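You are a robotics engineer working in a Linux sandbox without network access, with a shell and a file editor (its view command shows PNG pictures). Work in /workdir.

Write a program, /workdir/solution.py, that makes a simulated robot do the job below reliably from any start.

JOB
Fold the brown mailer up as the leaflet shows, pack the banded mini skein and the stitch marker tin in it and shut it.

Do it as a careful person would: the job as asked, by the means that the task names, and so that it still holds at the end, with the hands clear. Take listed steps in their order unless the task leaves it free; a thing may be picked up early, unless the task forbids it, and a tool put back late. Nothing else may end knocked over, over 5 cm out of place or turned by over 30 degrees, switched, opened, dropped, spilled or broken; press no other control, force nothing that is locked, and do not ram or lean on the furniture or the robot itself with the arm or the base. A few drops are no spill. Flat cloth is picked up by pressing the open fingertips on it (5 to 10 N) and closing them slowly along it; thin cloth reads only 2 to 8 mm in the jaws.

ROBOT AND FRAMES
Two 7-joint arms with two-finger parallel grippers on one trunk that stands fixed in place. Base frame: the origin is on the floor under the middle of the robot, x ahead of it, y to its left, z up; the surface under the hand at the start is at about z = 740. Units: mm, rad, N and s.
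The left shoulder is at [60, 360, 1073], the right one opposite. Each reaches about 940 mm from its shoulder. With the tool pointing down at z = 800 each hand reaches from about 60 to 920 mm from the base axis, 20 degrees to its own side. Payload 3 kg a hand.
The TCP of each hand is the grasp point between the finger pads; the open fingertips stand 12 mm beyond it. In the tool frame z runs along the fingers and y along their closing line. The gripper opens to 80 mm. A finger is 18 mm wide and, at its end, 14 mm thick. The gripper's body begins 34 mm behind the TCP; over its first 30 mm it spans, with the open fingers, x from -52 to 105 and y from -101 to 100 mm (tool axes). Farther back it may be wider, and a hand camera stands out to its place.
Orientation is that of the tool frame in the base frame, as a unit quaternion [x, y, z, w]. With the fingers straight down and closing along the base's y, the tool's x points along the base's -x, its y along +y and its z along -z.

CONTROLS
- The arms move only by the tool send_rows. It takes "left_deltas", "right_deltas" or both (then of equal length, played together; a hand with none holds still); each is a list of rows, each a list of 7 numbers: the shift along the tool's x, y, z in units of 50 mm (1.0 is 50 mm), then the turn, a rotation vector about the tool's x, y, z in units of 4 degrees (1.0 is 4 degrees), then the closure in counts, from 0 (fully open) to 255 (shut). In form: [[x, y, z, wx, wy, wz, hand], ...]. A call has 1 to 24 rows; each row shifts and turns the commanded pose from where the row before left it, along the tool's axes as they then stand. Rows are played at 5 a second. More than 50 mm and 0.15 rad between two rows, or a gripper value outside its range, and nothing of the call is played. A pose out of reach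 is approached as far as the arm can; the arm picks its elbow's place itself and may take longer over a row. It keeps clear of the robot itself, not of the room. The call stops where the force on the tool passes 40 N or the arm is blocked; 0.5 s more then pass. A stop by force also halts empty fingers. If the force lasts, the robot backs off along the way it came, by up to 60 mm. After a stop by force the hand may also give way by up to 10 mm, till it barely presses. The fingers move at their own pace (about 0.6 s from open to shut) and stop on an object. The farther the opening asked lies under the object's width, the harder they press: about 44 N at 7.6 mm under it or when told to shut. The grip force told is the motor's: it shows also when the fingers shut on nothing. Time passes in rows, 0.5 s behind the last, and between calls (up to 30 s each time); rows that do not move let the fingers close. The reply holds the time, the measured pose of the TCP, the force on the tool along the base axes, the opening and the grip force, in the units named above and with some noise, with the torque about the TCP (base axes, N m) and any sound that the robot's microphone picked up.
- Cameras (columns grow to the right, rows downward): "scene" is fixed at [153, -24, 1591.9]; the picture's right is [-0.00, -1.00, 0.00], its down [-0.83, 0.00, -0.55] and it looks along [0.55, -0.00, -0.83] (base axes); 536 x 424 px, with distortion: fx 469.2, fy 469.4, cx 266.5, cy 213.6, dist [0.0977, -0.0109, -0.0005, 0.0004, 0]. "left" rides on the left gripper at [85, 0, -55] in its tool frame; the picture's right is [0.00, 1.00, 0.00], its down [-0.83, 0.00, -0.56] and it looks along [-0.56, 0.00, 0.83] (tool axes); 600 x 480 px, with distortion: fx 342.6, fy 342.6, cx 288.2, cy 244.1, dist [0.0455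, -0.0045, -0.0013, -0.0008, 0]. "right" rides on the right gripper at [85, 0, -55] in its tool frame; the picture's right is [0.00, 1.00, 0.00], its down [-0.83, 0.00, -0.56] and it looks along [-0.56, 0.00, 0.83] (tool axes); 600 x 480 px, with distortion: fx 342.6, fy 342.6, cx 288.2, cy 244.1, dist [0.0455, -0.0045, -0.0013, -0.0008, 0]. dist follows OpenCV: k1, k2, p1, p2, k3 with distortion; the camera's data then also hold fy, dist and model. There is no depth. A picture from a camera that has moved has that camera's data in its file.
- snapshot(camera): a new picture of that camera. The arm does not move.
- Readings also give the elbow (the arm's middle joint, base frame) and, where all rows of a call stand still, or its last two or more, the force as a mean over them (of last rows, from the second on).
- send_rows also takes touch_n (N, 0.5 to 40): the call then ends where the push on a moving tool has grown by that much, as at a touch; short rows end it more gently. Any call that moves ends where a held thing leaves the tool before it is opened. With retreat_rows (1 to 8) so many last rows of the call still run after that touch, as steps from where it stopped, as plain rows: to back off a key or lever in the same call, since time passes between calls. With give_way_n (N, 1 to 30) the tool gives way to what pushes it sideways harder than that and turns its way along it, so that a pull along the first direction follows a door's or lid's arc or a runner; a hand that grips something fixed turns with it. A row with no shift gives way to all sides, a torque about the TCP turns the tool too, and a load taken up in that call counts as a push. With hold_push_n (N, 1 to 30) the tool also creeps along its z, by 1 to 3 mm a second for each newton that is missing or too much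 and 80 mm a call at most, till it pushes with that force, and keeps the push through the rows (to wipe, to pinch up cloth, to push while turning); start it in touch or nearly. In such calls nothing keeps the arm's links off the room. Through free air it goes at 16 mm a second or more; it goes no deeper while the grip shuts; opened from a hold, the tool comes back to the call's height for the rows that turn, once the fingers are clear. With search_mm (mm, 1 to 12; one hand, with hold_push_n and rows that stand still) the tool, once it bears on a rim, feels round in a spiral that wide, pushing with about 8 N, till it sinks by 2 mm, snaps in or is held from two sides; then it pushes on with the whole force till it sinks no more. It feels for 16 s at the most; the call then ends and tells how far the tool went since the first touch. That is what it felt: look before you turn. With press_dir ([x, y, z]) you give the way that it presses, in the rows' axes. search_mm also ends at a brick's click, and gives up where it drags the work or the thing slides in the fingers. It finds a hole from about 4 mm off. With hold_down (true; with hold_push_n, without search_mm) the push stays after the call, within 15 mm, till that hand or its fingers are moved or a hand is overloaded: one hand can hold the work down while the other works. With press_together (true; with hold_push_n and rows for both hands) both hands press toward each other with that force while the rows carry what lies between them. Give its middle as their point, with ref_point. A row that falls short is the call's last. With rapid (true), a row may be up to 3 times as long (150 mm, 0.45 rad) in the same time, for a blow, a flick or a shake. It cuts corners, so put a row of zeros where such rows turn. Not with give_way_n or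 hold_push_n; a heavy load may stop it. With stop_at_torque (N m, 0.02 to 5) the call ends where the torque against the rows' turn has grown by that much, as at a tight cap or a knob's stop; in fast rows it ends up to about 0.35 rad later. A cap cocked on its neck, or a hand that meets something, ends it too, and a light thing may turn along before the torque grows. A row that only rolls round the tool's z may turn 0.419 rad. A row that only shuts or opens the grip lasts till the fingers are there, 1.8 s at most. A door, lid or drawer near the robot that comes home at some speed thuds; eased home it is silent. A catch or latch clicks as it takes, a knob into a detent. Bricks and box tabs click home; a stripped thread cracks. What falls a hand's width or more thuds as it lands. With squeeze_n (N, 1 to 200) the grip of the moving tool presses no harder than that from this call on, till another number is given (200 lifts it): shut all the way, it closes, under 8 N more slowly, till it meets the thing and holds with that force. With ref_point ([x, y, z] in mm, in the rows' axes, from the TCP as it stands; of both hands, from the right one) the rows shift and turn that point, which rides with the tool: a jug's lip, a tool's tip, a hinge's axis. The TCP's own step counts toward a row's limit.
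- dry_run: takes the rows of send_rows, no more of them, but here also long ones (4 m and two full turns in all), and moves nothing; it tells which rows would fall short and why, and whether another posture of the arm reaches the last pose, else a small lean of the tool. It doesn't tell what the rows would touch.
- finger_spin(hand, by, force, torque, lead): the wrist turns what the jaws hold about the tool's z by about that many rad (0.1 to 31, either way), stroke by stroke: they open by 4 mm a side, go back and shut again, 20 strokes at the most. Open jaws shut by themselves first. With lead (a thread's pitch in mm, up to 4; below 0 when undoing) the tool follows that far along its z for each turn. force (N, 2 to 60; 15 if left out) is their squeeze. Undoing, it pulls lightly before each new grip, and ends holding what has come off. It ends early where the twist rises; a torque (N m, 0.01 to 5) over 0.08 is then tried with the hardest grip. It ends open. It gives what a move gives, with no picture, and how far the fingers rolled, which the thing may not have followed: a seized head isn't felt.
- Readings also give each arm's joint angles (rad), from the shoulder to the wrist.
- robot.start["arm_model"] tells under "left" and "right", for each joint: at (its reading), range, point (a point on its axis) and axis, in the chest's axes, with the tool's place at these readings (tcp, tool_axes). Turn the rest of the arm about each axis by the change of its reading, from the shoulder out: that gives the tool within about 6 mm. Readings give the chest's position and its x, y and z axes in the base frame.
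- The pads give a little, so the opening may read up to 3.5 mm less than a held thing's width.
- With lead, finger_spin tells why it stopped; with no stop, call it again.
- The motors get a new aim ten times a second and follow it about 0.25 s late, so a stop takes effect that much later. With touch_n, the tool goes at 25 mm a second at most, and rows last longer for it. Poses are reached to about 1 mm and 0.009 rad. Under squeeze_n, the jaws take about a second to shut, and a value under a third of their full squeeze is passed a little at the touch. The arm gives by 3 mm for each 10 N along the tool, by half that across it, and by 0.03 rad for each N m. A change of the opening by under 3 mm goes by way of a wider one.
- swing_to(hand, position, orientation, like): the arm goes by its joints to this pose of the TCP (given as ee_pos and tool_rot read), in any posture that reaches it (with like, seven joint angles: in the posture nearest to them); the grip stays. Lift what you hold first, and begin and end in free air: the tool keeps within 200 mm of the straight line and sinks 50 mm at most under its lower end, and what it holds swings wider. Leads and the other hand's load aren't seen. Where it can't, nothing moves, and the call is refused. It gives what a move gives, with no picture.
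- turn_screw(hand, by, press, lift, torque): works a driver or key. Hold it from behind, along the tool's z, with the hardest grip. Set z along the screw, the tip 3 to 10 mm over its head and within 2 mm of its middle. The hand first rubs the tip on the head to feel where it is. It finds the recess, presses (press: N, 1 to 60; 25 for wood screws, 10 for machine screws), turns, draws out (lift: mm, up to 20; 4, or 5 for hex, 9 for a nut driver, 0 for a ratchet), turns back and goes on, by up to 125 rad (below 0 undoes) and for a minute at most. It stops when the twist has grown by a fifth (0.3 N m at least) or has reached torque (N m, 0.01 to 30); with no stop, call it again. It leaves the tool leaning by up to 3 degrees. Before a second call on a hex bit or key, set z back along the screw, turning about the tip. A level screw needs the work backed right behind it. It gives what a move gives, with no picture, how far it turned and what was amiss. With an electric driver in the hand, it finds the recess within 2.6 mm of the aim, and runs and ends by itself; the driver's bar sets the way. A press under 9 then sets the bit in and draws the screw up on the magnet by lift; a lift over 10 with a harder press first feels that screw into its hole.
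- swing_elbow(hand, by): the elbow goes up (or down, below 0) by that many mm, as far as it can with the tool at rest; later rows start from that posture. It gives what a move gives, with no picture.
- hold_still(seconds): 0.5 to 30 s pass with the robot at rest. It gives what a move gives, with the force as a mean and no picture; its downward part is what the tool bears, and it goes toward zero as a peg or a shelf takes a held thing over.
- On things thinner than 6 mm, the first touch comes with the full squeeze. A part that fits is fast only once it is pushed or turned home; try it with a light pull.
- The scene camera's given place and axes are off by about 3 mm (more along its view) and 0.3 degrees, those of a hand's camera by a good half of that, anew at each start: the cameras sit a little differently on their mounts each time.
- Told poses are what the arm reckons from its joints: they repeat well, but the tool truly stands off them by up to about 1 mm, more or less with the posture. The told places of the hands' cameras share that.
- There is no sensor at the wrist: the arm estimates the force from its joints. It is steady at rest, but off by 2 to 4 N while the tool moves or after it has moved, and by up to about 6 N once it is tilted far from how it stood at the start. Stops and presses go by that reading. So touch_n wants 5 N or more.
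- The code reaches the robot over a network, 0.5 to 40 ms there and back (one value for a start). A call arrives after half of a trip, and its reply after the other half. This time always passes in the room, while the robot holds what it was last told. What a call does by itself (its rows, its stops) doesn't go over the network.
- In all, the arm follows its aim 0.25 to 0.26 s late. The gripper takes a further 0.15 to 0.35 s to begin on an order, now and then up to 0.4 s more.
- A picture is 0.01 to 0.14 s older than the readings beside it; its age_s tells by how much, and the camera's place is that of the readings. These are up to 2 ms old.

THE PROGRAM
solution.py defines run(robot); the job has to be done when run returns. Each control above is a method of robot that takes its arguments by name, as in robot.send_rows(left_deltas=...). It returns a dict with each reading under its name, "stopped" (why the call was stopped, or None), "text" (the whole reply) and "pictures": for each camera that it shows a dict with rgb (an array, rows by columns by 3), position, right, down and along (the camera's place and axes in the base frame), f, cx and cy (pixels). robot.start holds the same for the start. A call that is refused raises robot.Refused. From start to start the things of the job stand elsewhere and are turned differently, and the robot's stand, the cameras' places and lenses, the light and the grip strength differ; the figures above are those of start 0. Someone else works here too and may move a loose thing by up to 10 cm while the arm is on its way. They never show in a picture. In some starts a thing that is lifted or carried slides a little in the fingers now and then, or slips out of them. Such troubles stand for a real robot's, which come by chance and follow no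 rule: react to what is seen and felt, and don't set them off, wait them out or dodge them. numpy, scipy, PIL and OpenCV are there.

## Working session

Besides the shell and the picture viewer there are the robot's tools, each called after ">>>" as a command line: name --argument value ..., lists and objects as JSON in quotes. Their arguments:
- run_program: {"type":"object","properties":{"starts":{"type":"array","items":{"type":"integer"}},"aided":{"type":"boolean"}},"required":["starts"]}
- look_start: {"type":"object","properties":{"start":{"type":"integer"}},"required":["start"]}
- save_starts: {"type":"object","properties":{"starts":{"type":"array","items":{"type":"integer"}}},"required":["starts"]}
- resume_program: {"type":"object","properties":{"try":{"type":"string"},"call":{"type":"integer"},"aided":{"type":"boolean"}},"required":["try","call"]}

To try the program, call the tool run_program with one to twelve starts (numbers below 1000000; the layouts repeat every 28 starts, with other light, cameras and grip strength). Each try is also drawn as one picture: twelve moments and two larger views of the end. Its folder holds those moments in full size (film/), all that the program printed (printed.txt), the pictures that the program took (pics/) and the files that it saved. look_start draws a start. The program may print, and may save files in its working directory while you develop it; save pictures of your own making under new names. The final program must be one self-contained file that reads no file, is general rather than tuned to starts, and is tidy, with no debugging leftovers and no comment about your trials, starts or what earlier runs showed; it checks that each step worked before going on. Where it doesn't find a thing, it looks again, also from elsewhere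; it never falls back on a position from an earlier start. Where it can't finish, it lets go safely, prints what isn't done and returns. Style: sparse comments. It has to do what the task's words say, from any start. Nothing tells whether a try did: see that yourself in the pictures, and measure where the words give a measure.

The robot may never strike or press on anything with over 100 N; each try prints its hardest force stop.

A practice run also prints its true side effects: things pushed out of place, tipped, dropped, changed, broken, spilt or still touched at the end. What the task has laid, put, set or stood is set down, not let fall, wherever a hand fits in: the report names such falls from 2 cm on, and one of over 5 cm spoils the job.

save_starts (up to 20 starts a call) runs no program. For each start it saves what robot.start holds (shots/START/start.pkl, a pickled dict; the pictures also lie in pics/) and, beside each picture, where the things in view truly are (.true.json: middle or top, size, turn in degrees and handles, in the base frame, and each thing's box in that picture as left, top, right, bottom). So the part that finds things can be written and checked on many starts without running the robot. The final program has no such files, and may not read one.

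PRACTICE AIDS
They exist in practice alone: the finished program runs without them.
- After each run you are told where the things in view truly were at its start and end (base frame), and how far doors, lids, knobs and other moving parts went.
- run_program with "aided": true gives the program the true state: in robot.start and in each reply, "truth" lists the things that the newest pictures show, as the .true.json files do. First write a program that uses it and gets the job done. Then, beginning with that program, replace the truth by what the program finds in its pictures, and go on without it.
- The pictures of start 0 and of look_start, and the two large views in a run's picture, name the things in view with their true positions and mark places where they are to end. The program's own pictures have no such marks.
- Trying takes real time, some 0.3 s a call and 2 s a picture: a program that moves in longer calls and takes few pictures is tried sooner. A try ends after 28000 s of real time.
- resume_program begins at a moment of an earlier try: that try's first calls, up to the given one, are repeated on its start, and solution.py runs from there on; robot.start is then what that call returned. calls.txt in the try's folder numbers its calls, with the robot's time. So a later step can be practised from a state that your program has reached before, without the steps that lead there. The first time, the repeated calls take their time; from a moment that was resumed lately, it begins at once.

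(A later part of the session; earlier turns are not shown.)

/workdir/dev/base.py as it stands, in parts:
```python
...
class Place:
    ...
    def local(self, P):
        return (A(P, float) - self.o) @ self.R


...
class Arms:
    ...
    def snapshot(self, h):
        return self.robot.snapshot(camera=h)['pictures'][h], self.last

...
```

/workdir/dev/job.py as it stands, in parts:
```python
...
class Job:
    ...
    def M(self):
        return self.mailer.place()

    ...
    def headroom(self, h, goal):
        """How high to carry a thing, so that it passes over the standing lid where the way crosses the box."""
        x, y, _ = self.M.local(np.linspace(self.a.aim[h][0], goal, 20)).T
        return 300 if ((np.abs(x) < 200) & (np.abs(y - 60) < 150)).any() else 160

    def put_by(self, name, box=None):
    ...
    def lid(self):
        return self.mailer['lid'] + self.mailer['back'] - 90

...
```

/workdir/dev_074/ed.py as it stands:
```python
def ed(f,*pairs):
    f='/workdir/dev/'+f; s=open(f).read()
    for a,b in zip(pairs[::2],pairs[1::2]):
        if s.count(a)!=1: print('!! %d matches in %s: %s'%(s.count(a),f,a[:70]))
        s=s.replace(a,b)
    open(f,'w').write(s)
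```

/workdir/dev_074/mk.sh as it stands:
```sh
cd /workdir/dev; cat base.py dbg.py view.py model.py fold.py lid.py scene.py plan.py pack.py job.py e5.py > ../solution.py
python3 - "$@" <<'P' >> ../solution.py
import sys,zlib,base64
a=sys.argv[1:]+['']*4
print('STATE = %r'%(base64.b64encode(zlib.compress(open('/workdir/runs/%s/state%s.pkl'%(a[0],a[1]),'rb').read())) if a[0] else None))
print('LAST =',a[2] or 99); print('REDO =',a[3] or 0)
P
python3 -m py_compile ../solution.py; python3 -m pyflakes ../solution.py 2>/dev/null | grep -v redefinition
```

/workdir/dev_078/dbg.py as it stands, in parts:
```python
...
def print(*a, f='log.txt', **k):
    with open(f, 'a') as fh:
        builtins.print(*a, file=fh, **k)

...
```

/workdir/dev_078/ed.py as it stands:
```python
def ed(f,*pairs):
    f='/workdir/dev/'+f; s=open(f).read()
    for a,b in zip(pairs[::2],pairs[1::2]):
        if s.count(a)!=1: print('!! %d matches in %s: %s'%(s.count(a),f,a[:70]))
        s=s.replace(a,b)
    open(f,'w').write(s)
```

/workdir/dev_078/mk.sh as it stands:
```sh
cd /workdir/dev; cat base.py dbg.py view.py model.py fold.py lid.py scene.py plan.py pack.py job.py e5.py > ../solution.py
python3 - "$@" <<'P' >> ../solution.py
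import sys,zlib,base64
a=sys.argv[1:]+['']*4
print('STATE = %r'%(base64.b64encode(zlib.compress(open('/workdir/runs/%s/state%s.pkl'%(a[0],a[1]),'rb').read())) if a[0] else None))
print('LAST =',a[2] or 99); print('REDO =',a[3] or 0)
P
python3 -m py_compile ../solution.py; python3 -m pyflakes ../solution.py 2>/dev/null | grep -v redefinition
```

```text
truly, parts that move: brown mailer left front ear turns from 90 (shut) to 0 (open) degrees: -0 at the start, -35.4 to 157 on the way, 89.5 at the end; brown mailer left wall top turns from 90 (shut) to 0 (open) degrees: 0 at the start, -4.1 to 90.1 on the way, 88.8 at the end; brown mailer left inner wall turns from 90 (shut) to 0 (open) degrees: 0 at the start, 0 to 129.7 on the way, 90.6 at the end; brown mailer left outer wall turns from 90 (shut) to 0 (open) degrees: -0 at the start, -0 to 90.5 on the way, 89.6 at the end; brown mailer front wall turns from 90 (shut) to 0 (open) degrees: 0 at the start, -0.4 to 150.2 on the way, 89.6 at the end; brown mailer left back ear turns from 90 (shut) to 0 (open) degrees: 0 at the start, -2 to 141.9 on the way, 89.5 at the end; brown mailer right lid wing turns from 90 (shut) to 0 (open) degrees: 0 at the start, -1 to 158.8 on the way, 93.1 at the end; brown mailer right back ear turns from 90 (shut) to 0 (open) degrees: 0 at the start, -2 to 140.6 on the way, 89.5 at the end
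Hitch: the tin is not gripped where it should be
Hitch: stopped in row 23 (right hand): the held thing left the tool; the commanded pose is now the measured one
The mailer is folded, packed and shut.

start 512107: the program ran to its end; ended at 754 s after 374 calls; force stops 0; side effects: none; picture: runs/091_start512107/film.png
truly, at the start (base frame, mm): brown mailer middle [569.0, -26.0, 741.0], turned -132.0 degrees; banded mini skein middle [824.0, 67.0, 752.0], turned -109.0 degrees; brown mailer inside top [572.0, -29.0, 743.0], turned -132.0 degrees; stitch marker tin middle [532.0, -251.0, 749.0], turned -83.0 degrees; brown mailer right inner wall middle [434.0, -174.0, 741.0], turned to 0.0 degrees (shut 90.0, open 0.0); brown mailer left front ear middle [582.0, 116.0, 741.0], turned to -0.0 degrees (shut 90.0, open 0.0); brown mailer right wall top middle [459.0, -147.0, 741.0], turned to 0.0 degrees (shut 90.0, open 0.0); brown mailer right back ear middle [556.0, -168.0, 741.0], turned to 0.0 degrees (shut 90.0, open 0.0); brown mailer right outer wall middle [484.0, -120.0, 741.0], turned to -0.0 degrees (shut 90.0, open 0.0); brown mailer front wall middle [505.0, 33.0, 741.0], turned to 0.0 degrees (shut 90.0, open 0.0); brown mailer left outer wall middle [655.0, 68.0, 741.0], turned to -0.0 degrees (shut 90.0, open 0.0); brown mailer right lid wing middle [625.0, -222.0, 741.0], turned to 0.0 degrees (shut 90.0, open 0.0); brown mailer left wall top middle [679.0, 95.0, 741.0], turned to 0.0 degrees (shut 90.0, open 0.0); brown mailer left inner wall middle [704.0, 122.0, 741.0], turned to 0.0 degrees (shut 90.0, open 0.0); brown mailer right front ear middle [429.0, -52.0, 741.0], turned to -0.0 degrees (shut 90.0, open 0.0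); brown mailer back wall middle [634.0, -85.0, 741.0], turned to -0.0 degrees (shut 90.0, open 0.0)
truly, at the end (base frame, mm): brown mailer right wall top middle [479.0, -241.0, 808.0], turned to 90.7 degrees (shut 90.0, open 0.0); brown mailer left wall top middle [513.0, -64.0, 809.0], turned to 90.1 degrees (shut 90.0, open 0.0); brown mailer right lid wing middle [484.0, -232.0, 782.0], turned to 93.1 degrees (shut 90.0, open 0.0); brown mailer right outer wall middle [479.0, -245.0, 775.0], turned to 89.6 degrees (shut 90.0, open 0.0); brown mailer right inner wall middle [480.0, -238.0, 775.0], turned to 88.7 degrees (shut 90.0, open 0.0); brown mailer left lid wing middle [514.0, -73.0, 782.0], turned to 91.2 degrees (shut 90.0, open 0.0); brown mailer left outer wall middle [514.0, -61.0, 775.0], turned to 89.6 degrees (shut 90.0, open 0.0); brown mailer left inner wall middle [512.0, -68.0, 776.0], turned to 89.3 degrees (shut 90.0, open 0.0); brown mailer lid middle [498.0, -153.0, 807.0], turned to 92.0 degrees (shut 90.0, open 0.0); brown mailer tuck flap middle [446.0, -143.0, 775.0], turned to 87.5 degrees (shut 90.0, open 0.0); brown mailer front wall middle [443.0, -143.0, 775.0], turned to 89.9 degrees (shut 90.0, open 0.0); brown mailer back wall middle [549.0, -163.0, 775.0], turned to 89.9 degrees (shut 90.0, open 0.0)
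truly, parts that move: brown mailer right inner wall turns from 90 (shut) to 0 (open) degrees: 0 at the start, 0 to 99.5 on the way, 88.7 at the end; brown mailer left front ear turns from 90 (shut) to 0 (open) degrees: -0 at the start, -36.5 to 156.2 on the way, 89.5 at the end; brown mailer right wall top turns from 90 (shut) to 0 (open) degrees: 0 at the start, -3.9 to 96.6 on the way, 90.7 at the end; brown mailer right back ear turns from 90 (shut) to 0 (open) degrees: 0 at the start, -0.9 to 139.8 on the way, 89.5 at the end; brown mailer right outer wall turns from 90 (shut) to 0 (open) degrees: -0 at the start, -0 to 90.9 on the way, 89.6 at the end; brown mailer front wall turns from 90 (shut) to 0 (open) degrees: 0 at the start, -0.1 to 150.4 on the way, 89.9 at the end; brown mailer left outer wall turns from 90 (shut) to 0 (open) degrees: -0 at the start, -0.4 to 90.4 on the way, 89.6 at the end; brown mailer right lid wing turns from 90 (shut) to 0 (open) degrees: 0 at the start, -1 to 158.8 on the way, 93.1 at the end
The mailer is folded, packed and shut.

start 580988: the program ran to its end; ended at 731 s after 361 calls; force stops 1, the hardest at 40 N; side effects: banded mini skein was let fall 3 cm into its place; picture: runs/091_start580988/film.png
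truly, at the start (base frame, mm): brown mailer middle [601.0, -8.0, 741.0], turned -145.0 degrees; banded mini skein middle [797.0, 259.0, 752.0], turned 124.0 degrees; brown mailer inside top [603.0, -11.0, 743.0], turned -145.0 degrees; stitch marker tin middle [421.0, -228.0, 749.0], turned -130.0 degrees; brown mailer left front ear middle [645.0, 128.0, 741.0], turned to -0.0 degrees (shut 90.0, open 0.0); brown mailer right lid wing middle [611.0, -211.0, 741.0], turned to 0.0 degrees (shut 90.0, open 0.0); brown mailer right back ear middle [556.0, -143.0, 741.0], turned to 0.0 degrees (shut 90.0, open 0.0); brown mailer front wall middle [551.0, 64.0, 741.0], turned to 0.0 degrees (shut 90.0, open 0.0); brown mailer lid middle [699.0, -151.0, 741.0], turned to -0.0 degrees (shut 90.0, open 0.0); brown mailer tuck flap middle [746.0, -218.0, 741.0], turned to -0.0 degrees (shut 90.0, open 0.0); brown mailer left outer wall middle [705.0, 64.0, 741.0], turned to -0.0 degrees (shut 90.0, open 0.0); brown mailer left wall top middle [735.0, 85.0, 741.0], turned to 0.0 degrees (shut 90.0, open 0.0); brown mailer back wall middle [650.0, -80.0, 741.0], turned to -0.0 degrees (shut 90.0, open 0.0); brown mailer left inner wall middle [765.0, 106.0, 741.0], turned to 0.0 degrees (shut 90.0, open 0.0); brown mailer right outer wall middle [496.0, -80.0, 741.0], turned to -0.0 degrees (shut 90.0, open 0.0); brown mailer right wall top middle [466.0, -101.0, 741.0], turned to 0.0 degrees (shut 90.0, open 0.0)
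truly, at the end (base frame, mm): brown mailer right wall top middle [479.0, -243.0, 809.0], turned to 89.2 degrees (shut 90.0, open 0.0); brown mailer left wall top middle [515.0, -66.0, 809.0], turned to 88.9 degrees (shut 90.0, open 0.0); brown mailer right lid wing middle [484.0, -236.0, 782.0], turned to 89.2 degrees (shut 90.0, open 0.0); brown mailer right outer wall middle [478.0, -246.0, 775.0], turned to 89.6 degrees (shut 90.0, open 0.0); brown mailer right inner wall middle [479.0, -239.0, 776.0], turned to 90.1 degrees (shut 90.0, open 0.0); brown mailer left lid wing middle [517.0, -76.0, 782.0], turned to 93.0 degrees (shut 90.0, open 0.0); brown mailer left outer wall middle [516.0, -63.0, 775.0], turned to 89.6 degrees (shut 90.0, open 0.0); brown mailer left inner wall middle [515.0, -70.0, 776.0], turned to 90.5 degrees (shut 90.0, open 0.0); brown mailer lid middle [500.0, -155.0, 807.0], turned to 92.7 degrees (shut 90.0, open 0.0); brown mailer tuck flap middle [448.0, -144.0, 775.0], turned to 86.7 degrees (shut 90.0, open 0.0); brown mailer front wall middle [444.0, -144.0, 775.0], turned to 89.8 degrees (shut 90.0, open 0.0); brown mailer back wall middle [551.0, -166.0, 775.0], turned to 88.9 degrees (shut 90.0, open 0.0)
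truly, parts that move: brown mailer left front ear turns from 90 (shut) to 0 (open) degrees: -0 at the start, -40.7 to 159.6 on the way, 89.5 at the end; brown mailer right lid wing turns from 90 (shut) to 0 (open) degrees: 0 at the start, -1.1 to 158.4 on the way, 89.2 at the end; brown mailer right back ear turns from 90 (shut) to 0 (open) degrees: 0 at the start, 0 to 140.6 on the way, 89.5 at the end; brown mailer front wall turns from 90 (shut) to 0 (open) degrees: 0 at the start, 0 to 151.4 on the way, 89.8 at the end; brown mailer lid turns from 90 (shut) to 0 (open) degrees: -0 at the start, -14.2 to 92.7 on the way, 92.7 at the end; brown mailer tuck flap turns from 90 (shut) to 0 (open) degrees: -0 at the start, -10.1 to 114.5 on the way, 86.7 at the end; brown mailer left outer wall turns from 90 (shut) to 0 (open) degrees: -0 at the start, -0 to 90.5 on the way, 89.6 at the end; brown mailer left wall top turns from 90 (shut) to 0 (open) degrees: 0 at the start, -4.1 to 90.2 on the way, 88.9 at the end
The mailer is folded, packed and shut.
```

View /workdir/runs/091_start52056/film.png

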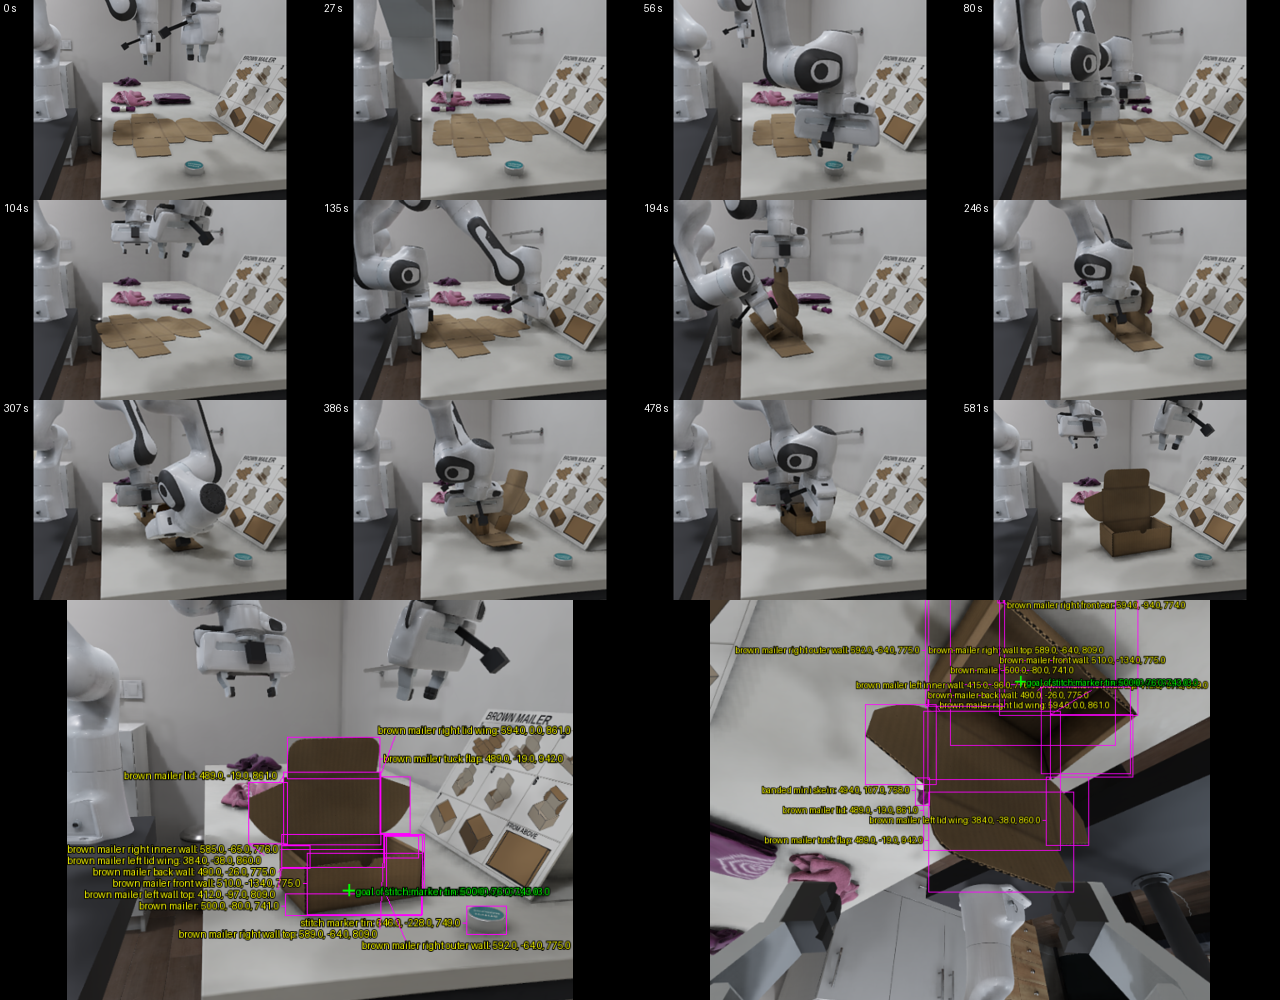

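```bash
cd /workdir; ls runs/091_start52056 runs/091_start52056/film; ls runs/091_start52056/pics | grep png | tail -14; tail -42 runs/091_start52056/calls.txt | cut -c1-200; echo; grep -n -i -E "click|hold_push|stop" runs/091_start576281/calls.txt | cut -c1-220 | tail -20
```

```text
runs/091_start52056:
calls.txt
film
film.png
pics
printed.txt
solution.py

runs/091_start52056/film:
00_0s.png
01_27s.png
02_56s.png
03_80s.png
04_104s.png
05_135s.png
06_194s.png
07_246s.png
08_307s.png
09_386s.png
10_478s.png
11_581s.png
224_left.png
264_right.png
265_left.png
304_right.png
305_left.png
309_left.png
313_left.png
319_right.png
335_right.png
336_left.png
340_right.png
341_left.png
345_right.png
346_left.png
267 519.5 s snapshot
268 521.1 s send_rows
269 523.6 s send_rows
270 527.5 s send_rows
271 527.5 s snapshot
272 528.4 s send_rows
273 532.2 s send_rows
274 536.1 s send_rows
275 537.2 s swing_to
276 537.2 s snapshot
277 540.3 s send_rows
278 541.2 s swing_to
279 546.6 s send_rows
280 548.3 s send_rows
281 549.8 s send_rows
282 552.1 s send_rows
283 553.0 s send_rows
284 554.1 s send_rows
285 554.9 s send_rows
286 558.9 s send_rows
287 560.2 s swing_to
288 563.7 s send_rows
289 565.8 s swing_to
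290 567.2 s swing_to
291 567.2 s snapshot
292 567.3 s snapshot
293 569.5 s send_rows
294 570.2 s swing_to
295 570.9 s swing_to
296 571.0 s snapshot
297 571.0 s snapshot
298 573.6 s send_rows
299 574.5 s swing_to
300 575.2 s swing_to
301 575.2 s snapshot
302 575.3 s snapshot
303 576.9 s send_rows
304 577.6 s send_rows
305 578.6 s send_rows
306 579.5 s send_rows
307 580.2 s send_rows
308 581.1 s send_rows
```

```bash
cd /workdir; python3 - <<'P'
from PIL import Image
d='runs/091_start52056/pics/'
n=['304_right','305_left','309_left','313_left','319_right','335_right']
im=Image.new('RGB',(1500,800))
for i,k in enumerate(n): im.paste(Image.open(d+k+'.png').resize((500,400)),(i%3*500,i//3*400))
im.save('/tmp/m.png')
P
sed -n 255,268p runs/091_start52056/calls.txt
```

```text
255 501.6 s send_rows
256 502.6 s hold_still
257 504.4 s send_rows
258 506.7 s send_rows
259 508.8 s send_rows
260 509.7 s swing_to
261 510.8 s swing_to
262 510.8 s snapshot
263 510.9 s snapshot
264 515.7 s send_rows
265 516.7 s swing_to
266 519.5 s send_rows
267 519.5 s snapshot
268 521.1 s send_rows
```

View /tmp/m.png

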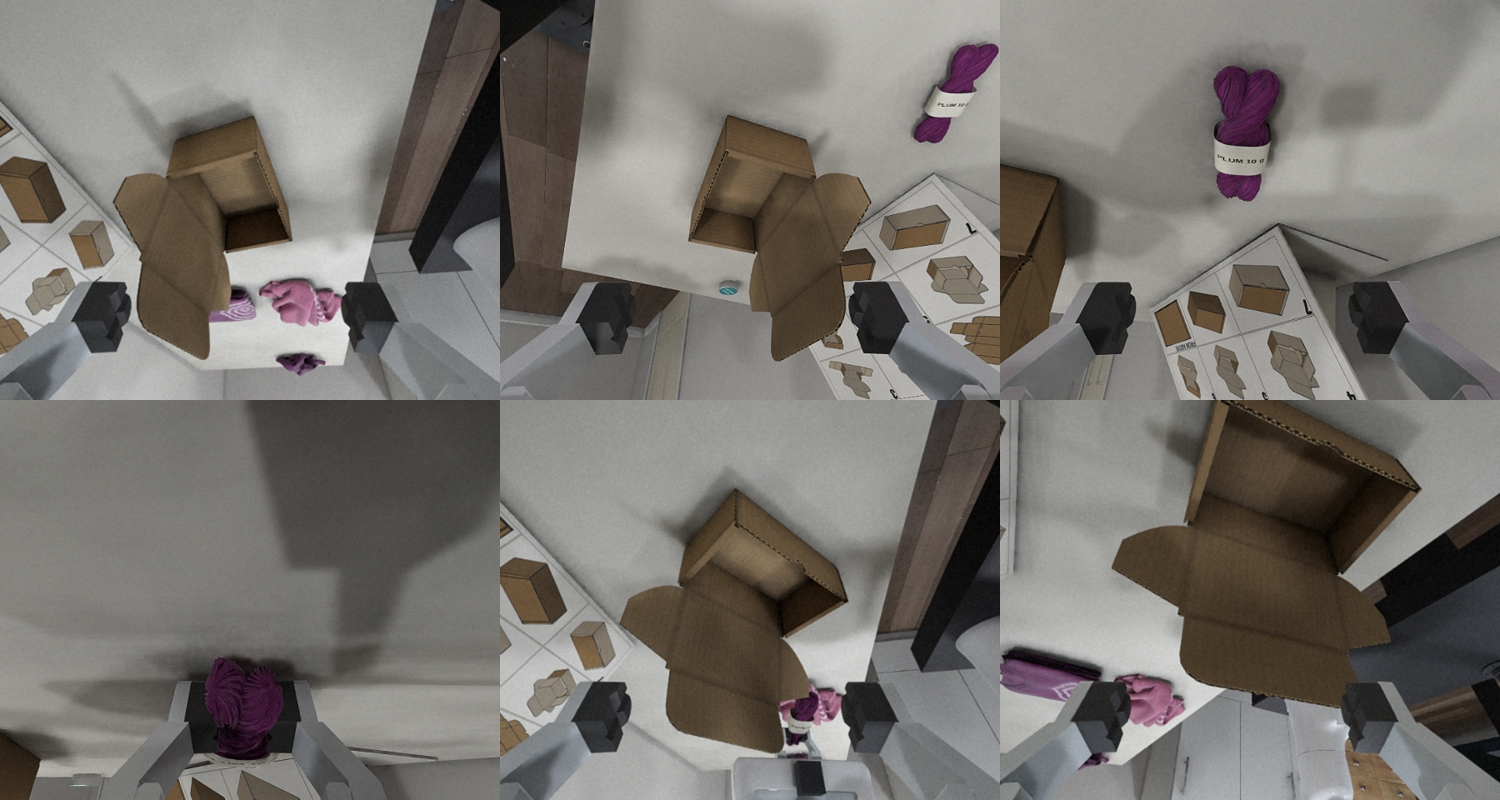

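```bash
cd /workdir; cat dev/model.py; cat > solution.py <<'P'
def run(robot):
    r = robot.snapshot(camera='scene')
    print(r['left_ee_pos'], r['left_tool_rot'], [(t['name'], t['centre'], t.get('yaw')) for t in r['truth'] if t['name'] in ('brown mailer', 'banded mini skein', 'brown mailer left lid wing')])
P
```

```text
# The mailer

def blank_panels():
    """name: (parent, a point of the crease, outward direction, outline), all on the flat blank."""
    def whole(half):
        return half + [(-x, y) for x, y in half[::-1]]
    panels = {
        'base': (None, (0, 0), (0, 1), whole([(93.3, -54), (93.3, 54)])),
        'front': ('base', (0, -54), (0, -1), whole([(90, -54), (90, -121.5), (11, -121.5), (7, -114)])),
        'back': ('base', (0, 54), (0, 1), whole([(90, 54), (90, 121)])),
        'lid': ('back', (0, 121), (0, 1), whole([(82.2, 121), (82.2, 225.5)])),
        'tuck': ('lid', (0, 225.5), (0, 1), whole([(77, 225.5), (77, 265), (71, 278), (58, 284)]))}
    ear = [(90, 57), (139, 57), (139, 103.5), (114, 118), (90, 119.5)]
    for h, s in SIDE.items():
        for name, parent, x, outline in (
                ('front ear', 'front', 90, [(x, -y) for x, y in ear]), ('back ear', 'back', 90, ear),
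                ('outer', 'base', 93.3, [(93.3, -56), (160.3, -56), (160.3, 56), (93.3, 56)]),
                ('top', h + ' outer', 160.3, [(160.3, -56), (167.1, -56), (167.1, 56), (160.3, 56)]),
                ('inner', h + ' top', 167.1, [(167.1, -51.5), (232.5, -48.6), (232.5, 48.6), (167.1, 51.5)]),
                ('wing', 'lid', 82.2, [(82.2, 125), (100, 131), (120, 146), (139, 169), (139, 198), (82.2, 218)])):
            panels[h + ' ' + name] = (parent, (s * x, 0), (s, 0), [(s * x, y) for x, y in outline])
    return panels


def rim_points(outline):
    """Points along a panel's outline, each with a second one a millimetre further along."""
    outline = np.c_[outline, np.full(len(outline), 1.5)]
    pairs = []
    for a, b in zip(outline, np.roll(outline, -1, 0)):
        n = int(np.linalg.norm(b - a) / 5) + 1
        pairs += [(p, p + unit(b - a), p + 1.5 * UP) for p in a + np.outer((np.arange(n) + .5) / n, b - a)]
    return outline, A(pairs)


PANELS = blank_panels()
RIMS = {name: rim_points(panel[3]) for name, panel in PANELS.items()}


def pose_of(place):
    return dict(x=place.o[0], y=place.o[1], z=TABLE, yaw=wrap(place.yaw))


class Mailer:
    """Where the mailer lies and how far each crease is folded, fitted to its outline in pictures."""

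    def __init__(self, **state):
        self.state = {**dict.fromkeys(PANELS, 0.), **state}

    def __getitem__(self, key):
        return self.state[key]

    def but(self, changes):
        return Mailer(**{**self.state, **changes})

    def place(self):
        return Place([self['x'], self['y'], self['z']], self['yaw'])

    def frames(self):
        out = {None: (rot('z', self['yaw']), self.place().o)}
        for name, (parent, crease, (ox, oy), _) in PANELS.items():
            (R, t), crease = out[parent], A([*crease, 1.5])
            turn = cv2.Rodrigues(np.radians(self[name]) * A([oy, -ox, 0.]))[0]
            out[name] = R @ turn, t + R @ (crease - turn @ crease)
        return [out[name] for name in PANELS]

    def place_of(self, name):
        """The mailer's place, shifted as far as the crease of that panel has risen from the flat."""
        (R, t), M = self.frames()[list(PANELS).index(name)], self.place()
        return Place(t + (R - M.R) @ [*PANELS[name][1], 1.5], M.yaw)

    def rims(self):
        return np.concatenate([pairs @ R.T + t for (R, t), (_, pairs) in zip(self.frames(), RIMS.values())])

    def mask(self, pixel, shape):
        image = np.zeros(shape[:2], np.uint8)
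        for (R, t), (outline, _) in zip(self.frames(), RIMS.values()):
            for face in (-1.5, 0, 1.5):
                cv2.fillPoly(image, [np.round(16 * pixel((outline + face * UP) @ R.T + t)).astype(np.int32)], 1, shift=4)
        return image

    def overlap(self, views):
        """Grows with the card that the model covers in the pictures, and falls with all else that it covers."""
        return sum(float((self.mask(lambda p: v.pixel(p) / 2, v.card.shape) * v.card).sum()) for v in views)

    def edges(self, view, reach):
        """The model's outline points in a view, their normals, and where along these the card ends."""
        uv, ahead, face = np.moveaxis(view.pixel(self.rims()), 1, 0)
        normal = (ahead - uv)[:, ::-1] * [1, -1]
        normal /= np.linalg.norm(normal, axis=1, keepdims=True) + 1e-9
        index, normal = np.tile(np.arange(len(uv)), 2), np.vstack([normal, -normal])
        edge = uv[index] + normal * np.abs(((face - uv)[index] * normal).sum(1, keepdims=True))

        def profile(image, steps):
            return sample(image, edge[:, None] + normal[:, None] * A(steps)[:, None])
        inside = profile(self.mask(view.pixel, view.clear.shape).astype(np.float32), [-2, 2, 4, 7])
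        keep = (inside[:, 0] > .5) & (inside[:, 1:].max(1) < .3) & (profile(view.clear, [-4, 0, 4]).min(1) > .99)
        index, normal, edge = index[keep], normal[keep], edge[keep]
        if not len(index):
            return index, normal, np.zeros(0)
        steps = np.arange(-reach - 3, reach + 3.1, .5)
        level = np.minimum(profile(view.tan, steps), .17)
        drop = (level[:, :-12] + level[:, 2:-10] - level[:, 10:-2] - level[:, 12:]) / 2
        drop *= (profile(view.clear, steps[6:-6]) > .99) * (level[:, :-12] > .09)
        best = (np.minimum(drop, .09) + .3 * drop - .04 * np.abs(steps[6:-6]) / reach).argmax(1)
        rows = np.arange(len(best))[:, None]
        level = level[rows, best[:, None] + np.arange(13)]
        share = np.clip((level - level[:, -1:]) / np.maximum(level[:, :1] - level[:, -1:], 1e-3), 0, 1)
        offset = steps[best] + (share.sum(1) - .5) / 2
        return index, normal, np.where(drop[rows[:, 0], best] > .045, offset, np.nan)

    def fit(self, views, doubt, reaches=(16, 10, 6, 4, 3)):
        """doubt tells how far off each free quantity may be; the result has the share of its outline that was found."""
        names, spread = list(doubt), A(list(doubt.values()), float)
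        guess = value = A([self[k] for k in names], float)
        for reach in reaches:
            now = self.but(dict(zip(names, value)))
            rims = A([m.rims()[:, 0] for m in [now] + [now.but({k: now[k] + .2}) for k in names]])
            slopes, misses = [], []
            for v in views:
                index, normal, offset = now.edges(v, reach)
                uv = v.pixel(rims[:, index])
                slopes.append(((uv[1:] - uv[0]) * normal).sum(2).T / .2)
                misses.append(offset)
            J, miss = np.vstack(slopes), np.nan_to_num(np.concatenate(misses), nan=1e3)
            weight = .1 / (1 + (2 * miss / reach) ** 2) ** 2
            value = value + np.linalg.solve(J.T * weight @ J + np.diag(spread ** -2),
                                            J.T * weight @ miss + (guess - value) / spread ** 2)
        found = self.but(dict(zip(names, value)))
        found.share = np.sum(np.abs(miss) < 3) / max(len(miss), 60)
        return found

    def seek(self, views, doubt):
        """Fits from the nearby state that covers the card in the pictures best."""
        def worth(m):
            return m.overlap(views) - 12 * sum(abs(m[k] - self[k]) / doubt[k] for k in doubt)
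        best = self
        for spans in (np.arange(-4, 5), A([-1, -.5, 0, .5, 1])):
            for k in doubt:
                best = max((best.but({k: best[k] + d}) for d in spans * doubt[k]), key=worth)
        return best.fit(views, doubt, (10, 6, 4, 3))

    def follow(self, views, aim, stray):
        """The state after moves that may have got all the way to the aim, part of it or nowhere."""
        doubt = {'x': 5 * stray, 'y': 5 * stray, 'yaw': 2 * stray}
        if self['back'] > 30:
            doubt.update(back=4, lid=3, tuck=3)
        doubt.update({k: 8 for k in aim if aim[k] != self[k]})
        found = []
        for part, spread, bonus in ((1, 1, 120), (0, 1, 40), (.5, 3, 0)):
            guess = self.but({k: self[k] + part * (aim[k] - self[k]) for k in aim})
            fit = guess.seek(views, {k: d * spread for k, d in doubt.items()})
            found.append((fit.overlap(views) + bonus, fit))
        return max(found, key=lambda f: f[0])[1]


def calibrate(blank, views):
    """Corrects how the cameras sit on their mounts until all pictures agree on where the blank lies."""
    cameras = list(dict.fromkeys(v.camera for v in views))
    spread = A([9, 9, 4] + [2, 2, 2, .003, .003, .003] * len(cameras))

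    def apply(x):
        for camera, mount in zip(cameras, (x * spread)[3:].reshape(-1, 6)):
            camera.mount = mount
        for v in views:
            v.align()
        return blank.but({k: blank[k] + d for k, d in zip(('x', 'y', 'yaw'), x * spread)})

    def across(x):
        rims = apply(x).rims()[:, 0]
        return np.concatenate([(v.pixel(rims[index]) * normal).sum(1) for v, (index, normal, _) in zip(views, edges)])
    best = np.zeros(len(spread))
    for reach in (10, 6, 4, 3):
        edges = [apply(best).edges(v, reach) for v in views]
        goal = across(best) + np.concatenate([offset for *_, offset in edges])
        best = least_squares(lambda x: np.r_[.4 * np.arctan(np.nan_to_num(across(x) - goal) / reach) * reach, x], best).x
    return apply(best)
```

>>> resume_program --try "091_start52056" --call 272 --aided true

```text
start 52056: the program crashed; ended at 528 s after 1 calls; force stops 0; side effects: mini skein is still touched; picture: runs/092_start52056/film.png
truly, at the start (base frame, mm): brown mailer middle [440.0, 86.0, 741.0], turned -94.0 degrees; banded mini skein middle [376.0, 385.0, 752.0], turned -9.0 degrees; brown mailer inside top [444.0, 86.0, 743.0], turned -94.0 degrees; stitch marker tin middle [503.0, -252.0, 749.0], turned 150.0 degrees; brown mailer left inner wall middle [454.0, 286.0, 741.0], turned to 0.0 degrees (shut 90.0, open 0.0); brown mailer left wall top middle [451.0, 250.0, 741.0], turned to 0.0 degrees (shut 90.0, open 0.0); brown mailer left outer wall middle [449.0, 213.0, 741.0], turned to -0.0 degrees (shut 90.0, open 0.0); brown mailer left back ear middle [534.0, 194.0, 741.0], turned to 0.0 degrees (shut 90.0, open 0.0); brown mailer left front ear middle [362.0, 206.0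, 741.0], turned to -0.0 degrees (shut 90.0, open 0.0); brown mailer right back ear middle [518.0, -33.0, 741.0], turned to 0.0 degrees (shut 90.0, open 0.0); brown mailer right lid wing middle [606.0, -32.0, 741.0], turned to 0.0 degrees (shut 90.0, open 0.0); brown mailer left lid wing middle [620.0, 181.0, 741.0], turned to 0.0 degrees (shut 90.0, open 0.0); brown mailer right wall top middle [429.0, -77.0, 741.0], turned to 0.0 degrees (shut 90.0, open 0.0); brown mailer right inner wall middle [427.0, -113.0, 741.0], turned to 0.0 degrees (shut 90.0, open 0.0); brown mailer right outer wall middle [431.0, -40.0, 741.0], turned to -0.0 degrees (shut 90.0, open 0.0); brown mailer back wall middle [528.0, 80.0, 741.0], turned to -0.0 degrees (shut 90.0, open 0.0)
truly, at the end (base frame, mm): brown mailer middle [503.0, 111.0, 741.0], turned -82.0 degrees; banded mini skein middle [645.0, 334.0, 768.0]; brown mailer inside top [507.0, 112.0, 743.0], turned -82.0 degrees; stitch marker tin middle [646.0, -228.0, 749.0], turned 150.0 degrees; brown mailer left lid wing middle [553.0, 226.0, 860.0], turned to 0.0 degrees (shut 90.0, open 0.0); brown mailer left back ear middle [522.0, 205.0, 775.0], turned to 89.4 degrees (shut 90.0, open 0.0); folded toddler t-shirt middle [655.0, 561.0, 770.0], turned -89.0 degrees; folded toddler t-shirt middle [661.0, 567.0, 750.0], turned -91.0 degrees; brown mailer left outer wall middle [490.0, 204.0, 775.0], turned to 89.6 degrees (shut 90.0, open 0.0); brown mailer left inner wall middle [491.0, 197.0, 776.0], turned to 89.2 degrees (shut 90.0, open 0.0); brown mailer left wall top middle [491.0, 201.0, 809.0], turned to 90.2 degrees (shut 90.0, open 0.0); brown mailer left front ear middle [461.0, 197.0, 774.0], turned to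 89.5 degrees (shut 90.0, open 0.0); brown mailer back wall middle [559.0, 119.0, 775.0], turned to 86.4 degrees (shut 90.0, open 0.0); brown mailer lid middle [567.0, 120.0, 860.0], turned to -3.8 degrees (shut 90.0, open 0.0); pink toddler t-shirt middle [430.0, 573.0, 762.0], its own corners (two of the hem, then the upper outer ends) [[486.0, 618.0, 756.0], [483.0, 586.0, 741.0], [427.0, 601.0, 741.0], [484.0, 469.0, 741.0]], the middle of its top edge [395.0, 557.0, 744.0], 23% lying open; brown mailer tuck flap middle [570.0, 121.0, 942.0], turned to 15.5 degrees (shut 90.0, open 0.0)
truly, parts that move: brown mailer left inner wall turns from 90 (shut) to 0 (open) degrees: 0 at the start, 0 to 108.5 on the way, 89.2 at the end; brown mailer left wall top turns from 90 (shut) to 0 (open) degrees: 0 at the start, -4.1 to 92.1 on the way, 90.2 at the end; brown mailer left outer wall turns from 90 (shut) to 0 (open) degrees: -0 at the start, -0 to 90.9 on the way, 89.6 at the end; brown mailer left back ear turns from 90 (shut) to 0 (open) degrees: 0 at the start, -1 to 141.1 on the way, 89.4 at the end; brown mailer left front ear turns from 90 (shut) to 0 (open) degrees: -0 at the start, -43.2 to 158.1 on the way, 89.5 at the end; brown mailer right back ear turns from 90 (shut) to 0 (open) degrees: 0 at the start, -1 to 140.6 on the way, 89.5 at the end; brown mailer right lid wing turns from 90 (shut) to 0 (open) degrees: 0 at the start, 0 to 2.8 on the way, 1.4 at the end; brown mailer left lid wing turns from 90 (shut) to 0 (open) degrees: 0 at the start, 0 to 0 on the way, 0 at the end
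Traceback (most recent call last):
  File "solution.py", line 3, in run
    print(r['left_ee_pos'], r['left_tool_rot'], [(t['name'], t['centre'], t.get('yaw')) for t in r['truth'] if t['name'] in ('brown mailer', 'banded mini skein', 'brown mailer left lid wing')])
          ~^^^^^^^^^^^^^^^
KeyError: 'left_ee_pos'
```

>>> resume_program --try "091_start52056" --call 273 --aided true

```text
start 52056: the program crashed; ended at 532 s after 1 calls; force stops 0; side effects: mini skein is still touched; picture: runs/093_start52056/film.png
truly, at the start (base frame, mm): brown mailer middle [440.0, 86.0, 741.0], turned -94.0 degrees; banded mini skein middle [376.0, 385.0, 752.0], turned -9.0 degrees; brown mailer inside top [444.0, 86.0, 743.0], turned -94.0 degrees; stitch marker tin middle [503.0, -252.0, 749.0], turned 150.0 degrees; brown mailer left inner wall middle [454.0, 286.0, 741.0], turned to 0.0 degrees (shut 90.0, open 0.0); brown mailer left wall top middle [451.0, 250.0, 741.0], turned to 0.0 degrees (shut 90.0, open 0.0); brown mailer left outer wall middle [449.0, 213.0, 741.0], turned to -0.0 degrees (shut 90.0, open 0.0); brown mailer left back ear middle [534.0, 194.0, 741.0], turned to 0.0 degrees (shut 90.0, open 0.0); brown mailer left front ear middle [362.0, 206.0, 741.0], turned to -0.0 degrees (shut 90.0, open 0.0); brown mailer right back ear middle [518.0, -33.0, 741.0], turned to 0.0 degrees (shut 90.0, open 0.0); brown mailer right lid wing middle [606.0, -32.0, 741.0], turned to 0.0 degrees (shut 90.0, open 0.0); brown mailer left lid wing middle [620.0, 181.0, 741.0], turned to 0.0 degrees (shut 90.0, open 0.0); brown mailer right wall top middle [429.0, -77.0, 741.0], turned to 0.0 degrees (shut 90.0, open 0.0); brown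 mailer right inner wall middle [427.0, -113.0, 741.0], turned to 0.0 degrees (shut 90.0, open 0.0); brown mailer right outer wall middle [431.0, -40.0, 741.0], turned to -0.0 degrees (shut 90.0, open 0.0); brown mailer back wall middle [528.0, 80.0, 741.0], turned to -0.0 degrees (shut 90.0, open 0.0)
truly, at the end (base frame, mm): brown mailer middle [462.0, 80.0, 741.0], turned -52.0 degrees; banded mini skein middle [444.0, 283.0, 899.0]; stitch marker tin middle [646.0, -228.0, 749.0], turned 150.0 degrees; brown mailer left lid wing middle [446.0, 204.0, 860.0], turned to 1.3 degrees (shut 90.0, open 0.0); brown mailer left wall top middle [406.0, 151.0, 809.0], turned to 90.2 degrees (shut 90.0, open 0.0); brown mailer left back ear middle [431.0, 171.0, 775.0], turned to 89.4 degrees (shut 90.0, open 0.0); brown mailer tuck flap middle [514.0, 121.0, 942.0], turned to 15.5 degrees (shut 90.0, open 0.0); brown mailer lid middle [513.0, 120.0, 860.0], turned to -3.4 degrees (shut 90.0, open 0.0); brown mailer left outer wall middle [404.0, 153.0, 775.0], turned to 89.6 degrees (shut 90.0, open 0.0); brown mailer left inner wall middle [408.0, 148.0, 776.0], turned to 89.2 degrees (shut 90.0, open 0.0); brown mailer back wall middle [506.0, 115.0, 775.0], turned to 86.4 degrees (shut 90.0, open 0.0); brown mailer front wall middle [420.0, 47.0, 775.0], turned to 89.8 degrees (shut 90.0, open 0.0); pink toddler t-shirt middle [430.0, 573.0, 762.0], its own corners (two of the hem, then the upper outer ends) [[486.0, 618.0, 756.0], [483.0, 586.0, 741.0], [427.0, 601.0, 741.0], [484.0, 469.0, 741.0]], the middle of its top edge [395.0, 557.0, 744.0], 23% lying open; brown mailer right lid wing middle [578.0, 36.0, 860.0], turned to 1.4 degrees (shut 90.0, open 0.0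); brown mailer right wall top middle [518.0, 9.0, 809.0], turned to 90.3 degrees (shut 90.0, open 0.0); brown mailer right outer wall middle [520.0, 7.0, 775.0], turned to 89.6 degrees (shut 90.0, open 0.0)
truly, parts that move: brown mailer left inner wall turns from 90 (shut) to 0 (open) degrees: 0 at the start, 0 to 89.2 on the way, 89.2 at the end; brown mailer left wall top turns from 90 (shut) to 0 (open) degrees: 0 at the start, 0 to 90.2 on the way, 90.2 at the end; brown mailer left outer wall turns from 90 (shut) to 0 (open) degrees: -0 at the start, -0 to 89.6 on the way, 89.6 at the end; brown mailer left back ear turns from 90 (shut) to 0 (open) degrees: 0 at the start, 0 to 89.4 on the way, 89.4 at the end; brown mailer left front ear turns from 90 (shut) to 0 (open) degrees: -0 at the start, -0 to -0 on the way, -0 at the end; brown mailer right back ear turns from 90 (shut) to 0 (open) degrees: 0 at the start, 0 to 0 on the way, 0 at the end; brown mailer right lid wing turns from 90 (shut) to 0 (open) degrees: 0 at the start, 0 to 1.4 on the way, 1.4 at the end; brown mailer left lid wing turns from 90 (shut) to 0 (open) degrees: 0 at the start, 0 to 1.3 on the way, 1.3 at the end
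Traceback (most recent call last):
  File "solution.py", line 3, in run
    print(r['left_ee_pos'], r['left_tool_rot'], [(t['name'], t['centre'], t.get('yaw')) for t in r['truth'] if t['name'] in ('brown mailer', 'banded mini skein', 'brown mailer left lid wing')])
          ~^^^^^^^^^^^^^^^
KeyError: 'left_ee_pos'
```

```bash
cd /workdir/dev; python3 - <<'P'
from ed import ed
ed('job.py', '''        """How high to carry a thing, so that it passes over the standing lid where the way crosses the box."""
        x, y, _ = self.M.local(np.linspace(self.a.aim[h][0], goal, 20)).T
        return 300 if ((np.abs(x) < 200) & (np.abs(y - 60) < 150)).any() else 160
''', '''        """How high to carry a thing, so that it passes over the box and the wings of its standing lid."""
        way = np.abs(self.M.local(np.linspace(self.a.aim[h][0], goal, 30))[:, :2] - [0, 70])
        return 300 if any((way < half).all(1).any() for half in ((200, 160), (270, 70))) else 160
''')
P
cd ..; sh dev/mk.sh
```

```text
(no output)
```

>>> run_program --starts '[52056,576281]' --aided true

```text
start 52056: the program ran to its end; ended at 879 s after 571 calls; force stops 2, the hardest at 40 N; side effects: banded mini skein was let fall 3 cm into its place; picture: runs/094_start52056/film.png
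truly, at the start (base frame, mm): brown mailer middle [440.0, 86.0, 741.0], turned -94.0 degrees; banded mini skein middle [376.0, 385.0, 752.0], turned -9.0 degrees; brown mailer inside top [444.0, 86.0, 743.0], turned -94.0 degrees; stitch marker tin middle [503.0, -252.0, 749.0], turned 150.0 degrees; brown mailer left inner wall middle [454.0, 286.0, 741.0], turned to 0.0 degrees (shut 90.0, open 0.0); brown mailer left wall top middle [451.0, 250.0, 741.0], turned to 0.0 degrees (shut 90.0, open 0.0); brown mailer left outer wall middle [449.0, 213.0, 741.0], turned to -0.0 degrees (shut 90.0, open 0.0); brown mailer left back ear middle [534.0, 194.0, 741.0], turned to 0.0 degrees (shut 90.0, open 0.0); brown mailer left front ear middle [362.0, 206.0, 741.0], turned to -0.0 degrees (shut 90.0, open 0.0); brown mailer right back ear middle [518.0, -33.0, 741.0], turned to 0.0 degrees (shut 90.0, open 0.0); brown mailer right lid wing middle [606.0, -32.0, 741.0], turned to 0.0 degrees (shut 90.0, open 0.0); brown mailer left lid wing middle [620.0, 181.0, 741.0], turned to 0.0 degrees (shut 90.0, open 0.0); brown mailer right wall top middle [429.0, -77.0, 741.0], turned to 0.0 degrees (shut 90.0, open 0.0); brown mailer right inner wall middle [427.0, -113.0, 741.0], turned to 0.0 degrees (shut 90.0, open 0.0); brown mailer right outer wall middle [431.0, -40.0, 741.0], turned to -0.0 degrees (shut 90.0, open 0.0); brown mailer back wall middle [528.0, 80.0, 741.0], turned to -0.0 degrees (shut 90.0, open 0.0)
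truly, at the end (base frame, mm): brown mailer middle [502.0, 112.0, 741.0], turned -82.0 degrees; banded mini skein middle [523.0, 117.0, 755.0]; brown mailer inside top [506.0, 112.0, 743.0], turned -82.0 degrees; stitch marker tin middle [517.0, -45.0, 749.0], turned -68.0 degrees; brown mailer left lid wing middle [552.0, 226.0, 860.0], turned to 0.1 degrees (shut 90.0, open 0.0); brown mailer right lid wing middle [581.0, 15.0, 860.0], turned to 1.4 degrees (shut 90.0, open 0.0); brown mailer tuck flap middle [569.0, 121.0, 942.0], turned to 15.2 degrees (shut 90.0, open 0.0); brown mailer left wall top middle [489.0, 201.0, 809.0], turned to 89.0 degrees (shut 90.0, open 0.0); brown mailer right wall top middle [514.0, 22.0, 809.0], turned to 90.2 degrees (shut 90.0, open 0.0); brown mailer left front ear middle [459.0, 196.0, 774.0], turned to 89.5 degrees (shut 90.0, open 0.0); brown mailer right front ear middle [484.0, 18.0, 774.0], turned to 89.5 degrees (shut 90.0, open 0.0); brown mailer left outer wall middle [489.0, 204.0, 775.0], turned to 89.6 degrees (shut 90.0, open 0.0); brown mailer right outer wall middle [515.0, 19.0, 775.0], turned to 89.6 degrees (shut 90.0, open 0.0); brown mailer left inner wall middle [490.0, 197.0, 776.0], turned to 90.4 degrees (shut 90.0, open 0.0); brown mailer right inner wall middle [514.0, 26.0, 776.0], turned to 89.1 degrees (shut 90.0, open 0.0); brown mailer lid middle [567.0, 121.0, 860.0], turned to -2.7 degrees (shut 90.0, open 0.0)
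truly, parts that move: brown mailer left inner wall turns from 90 (shut) to 0 (open) degrees: 0 at the start, 0 to 129.7 on the way, 90.4 at the end; brown mailer left wall top turns from 90 (shut) to 0 (open) degrees: 0 at the start, -4.1 to 90.3 on the way, 89 at the end; brown mailer left outer wall turns from 90 (shut) to 0 (open) degrees: -0 at the start, -0 to 90.5 on the way, 89.6 at the end; brown mailer left back ear turns from 90 (shut) to 0 (open) degrees: 0 at the start, -0.5 to 143.3 on the way, 89.4 at the end; brown mailer left front ear turns from 90 (shut) to 0 (open) degrees: -0 at the start, -42.7 to 155.9 on the way, 89.5 at the end; brown mailer right back ear turns from 90 (shut) to 0 (open) degrees: 0 at the start, -0.5 to 141.3 on the way, 89.4 at the end; brown mailer right lid wing turns from 90 (shut) to 0 (open) degrees: 0 at the start, 0 to 4.3 on the way, 1.4 at the end; brown mailer left lid wing turns from 90 (shut) to 0 (open) degrees: 0 at the start, 0 to 0.1 on the way, 0.1 at the end
Hitch: stopped in row 24 (right hand): the held thing left the tool; the commanded pose is now the measured one
Hitch: the tin is not in sight
Hitch: the tin is not in sight
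Hitch: the tin is not in sight
Hitch: the tin is not in sight
Hitch: the tin is not in sight
Not done: packing the tin and all that follows it (it failed six times).

start 576281: the program ran to its end; ended at 808 s after 381 calls; force stops 0; side effects: none; picture: runs/094_start576281/film.png
truly, at the start (base frame, mm): brown mailer middle [685.0, 53.0, 741.0], turned 100.0 degrees; banded mini skein middle [837.0, 222.0, 752.0], turned 70.0 degrees; brown mailer inside top [681.0, 52.0, 743.0], turned 100.0 degrees; stitch marker tin middle [406.0, -172.0, 749.0], turned 131.0 degrees; brown mailer right inner wall middle [649.0, 249.0, 741.0], turned to 0.0 degrees (shut 90.0, open 0.0); brown mailer right wall top middle [655.0, 214.0, 741.0], turned to 0.0 degrees (shut 90.0, open 0.0); brown mailer right back ear middle [580.0, 149.0, 741.0], turned to 0.0 degrees (shut 90.0, open 0.0); brown mailer right outer wall middle [662.0, 178.0, 741.0], turned to -0.0 degrees (shut 90.0, open 0.0); brown mailer right lid wing middle [495.0, 126.0, 741.0], turned to 0.0 degrees (shut 90.0, open 0.0); brown mailer left lid wing middle [534.0, -84.0, 741.0], turned to 0.0 degrees (shut 90.0, open 0.0); brown mailer right front ear middle [749.0, 180.0, 741.0], turned to -0.0 degrees (shut 90.0, open 0.0); brown mailer left back ear middle [621.0, -75.0, 741.0], turned to 0.0 degrees (shut 90.0, open 0.0); brown mailer left inner wall middle [721.0, -144.0, 741.0], turned to 0.0 degrees (shut 90.0, open 0.0); brown mailer left wall top middle [714.0, -109.0, 741.0], turned to 0.0 degrees (shut 90.0, open 0.0); brown mailer back wall middle [599.0, 37.0, 741.0], turned to -0.0 degrees (shut 90.0, open 0.0); brown mailer left outer wall middle [708.0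, -72.0, 741.0], turned to -0.0 degrees (shut 90.0, open 0.0)
truly, at the end (base frame, mm): brown mailer middle [484.0, -153.0, 741.0], turned -100.0 degrees; brown mailer right wall top middle [469.0, -241.0, 809.0], turned to 89.4 degrees (shut 90.0, open 0.0); brown mailer left wall top middle [499.0, -64.0, 809.0], turned to 90.1 degrees (shut 90.0, open 0.0); brown mailer right lid wing middle [474.0, -233.0, 782.0], turned to 92.9 degrees (shut 90.0, open 0.0); brown mailer right front ear middle [439.0, -236.0, 774.0], turned to 89.5 degrees (shut 90.0, open 0.0); brown mailer right outer wall middle [469.0, -245.0, 775.0], turned to 89.6 degrees (shut 90.0, open 0.0); brown mailer left front ear middle [469.0, -58.0, 774.0], turned to 89.5 degrees (shut 90.0, open 0.0); brown mailer right inner wall middle [470.0, -238.0, 776.0], turned to 90.0 degrees (shut 90.0, open 0.0); brown mailer left lid wing middle [502.0, -73.0, 782.0], turned to 90.8 degrees (shut 90.0, open 0.0); brown mailer left outer wall middle [500.0, -60.0, 775.0], turned to 89.6 degrees (shut 90.0, open 0.0); brown mailer left inner wall middle [499.0, -67.0, 776.0], turned to 89.3 degrees (shut 90.0, open 0.0); brown mailer lid middle [487.0, -153.0, 807.0], turned to 92.6 degrees (shut 90.0, open 0.0); brown mailer tuck flap middle [435.0, -144.0, 776.0], turned to 86.8 degrees (shut 90.0, open 0.0); brown mailer front wall middle [430.0, -143.0, 775.0], turned to 88.5 degrees (shut 90.0, open 0.0); brown mailer back wall middle [538.0, -162.0, 775.0], turned to 88.9 degrees (shut 90.0, open 0.0)
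truly, parts that move: brown mailer right inner wall turns from 90 (shut) to 0 (open) degrees: 0 at the start, 0 to 126.9 on the way, 90 at the end; brown mailer right wall top turns from 90 (shut) to 0 (open) degrees: 0 at the start, -4.1 to 91 on the way, 89.4 at the end; brown mailer right back ear turns from 90 (shut) to 0 (open) degrees: 0 at the start, 0 to 140.8 on the way, 89.5 at the end; brown mailer right outer wall turns from 90 (shut) to 0 (open) degrees: -0 at the start, -0 to 90.6 on the way, 89.6 at the end; brown mailer right lid wing turns from 90 (shut) to 0 (open) degrees: 0 at the start, -1.5 to 159 on the way, 92.9 at the end; brown mailer left lid wing turns from 90 (shut) to 0 (open) degrees: 0 at the start, 0 to 160.1 on the way, 90.8 at the end; brown mailer right front ear turns from 90 (shut) to 0 (open) degrees: -0 at the start, -42.8 to 157.5 on the way, 89.5 at the end; brown mailer left back ear turns from 90 (shut) to 0 (open) degrees: 0 at the start, 0 to 142.4 on the way, 89.5 at the end
The mailer is folded, packed and shut.
```

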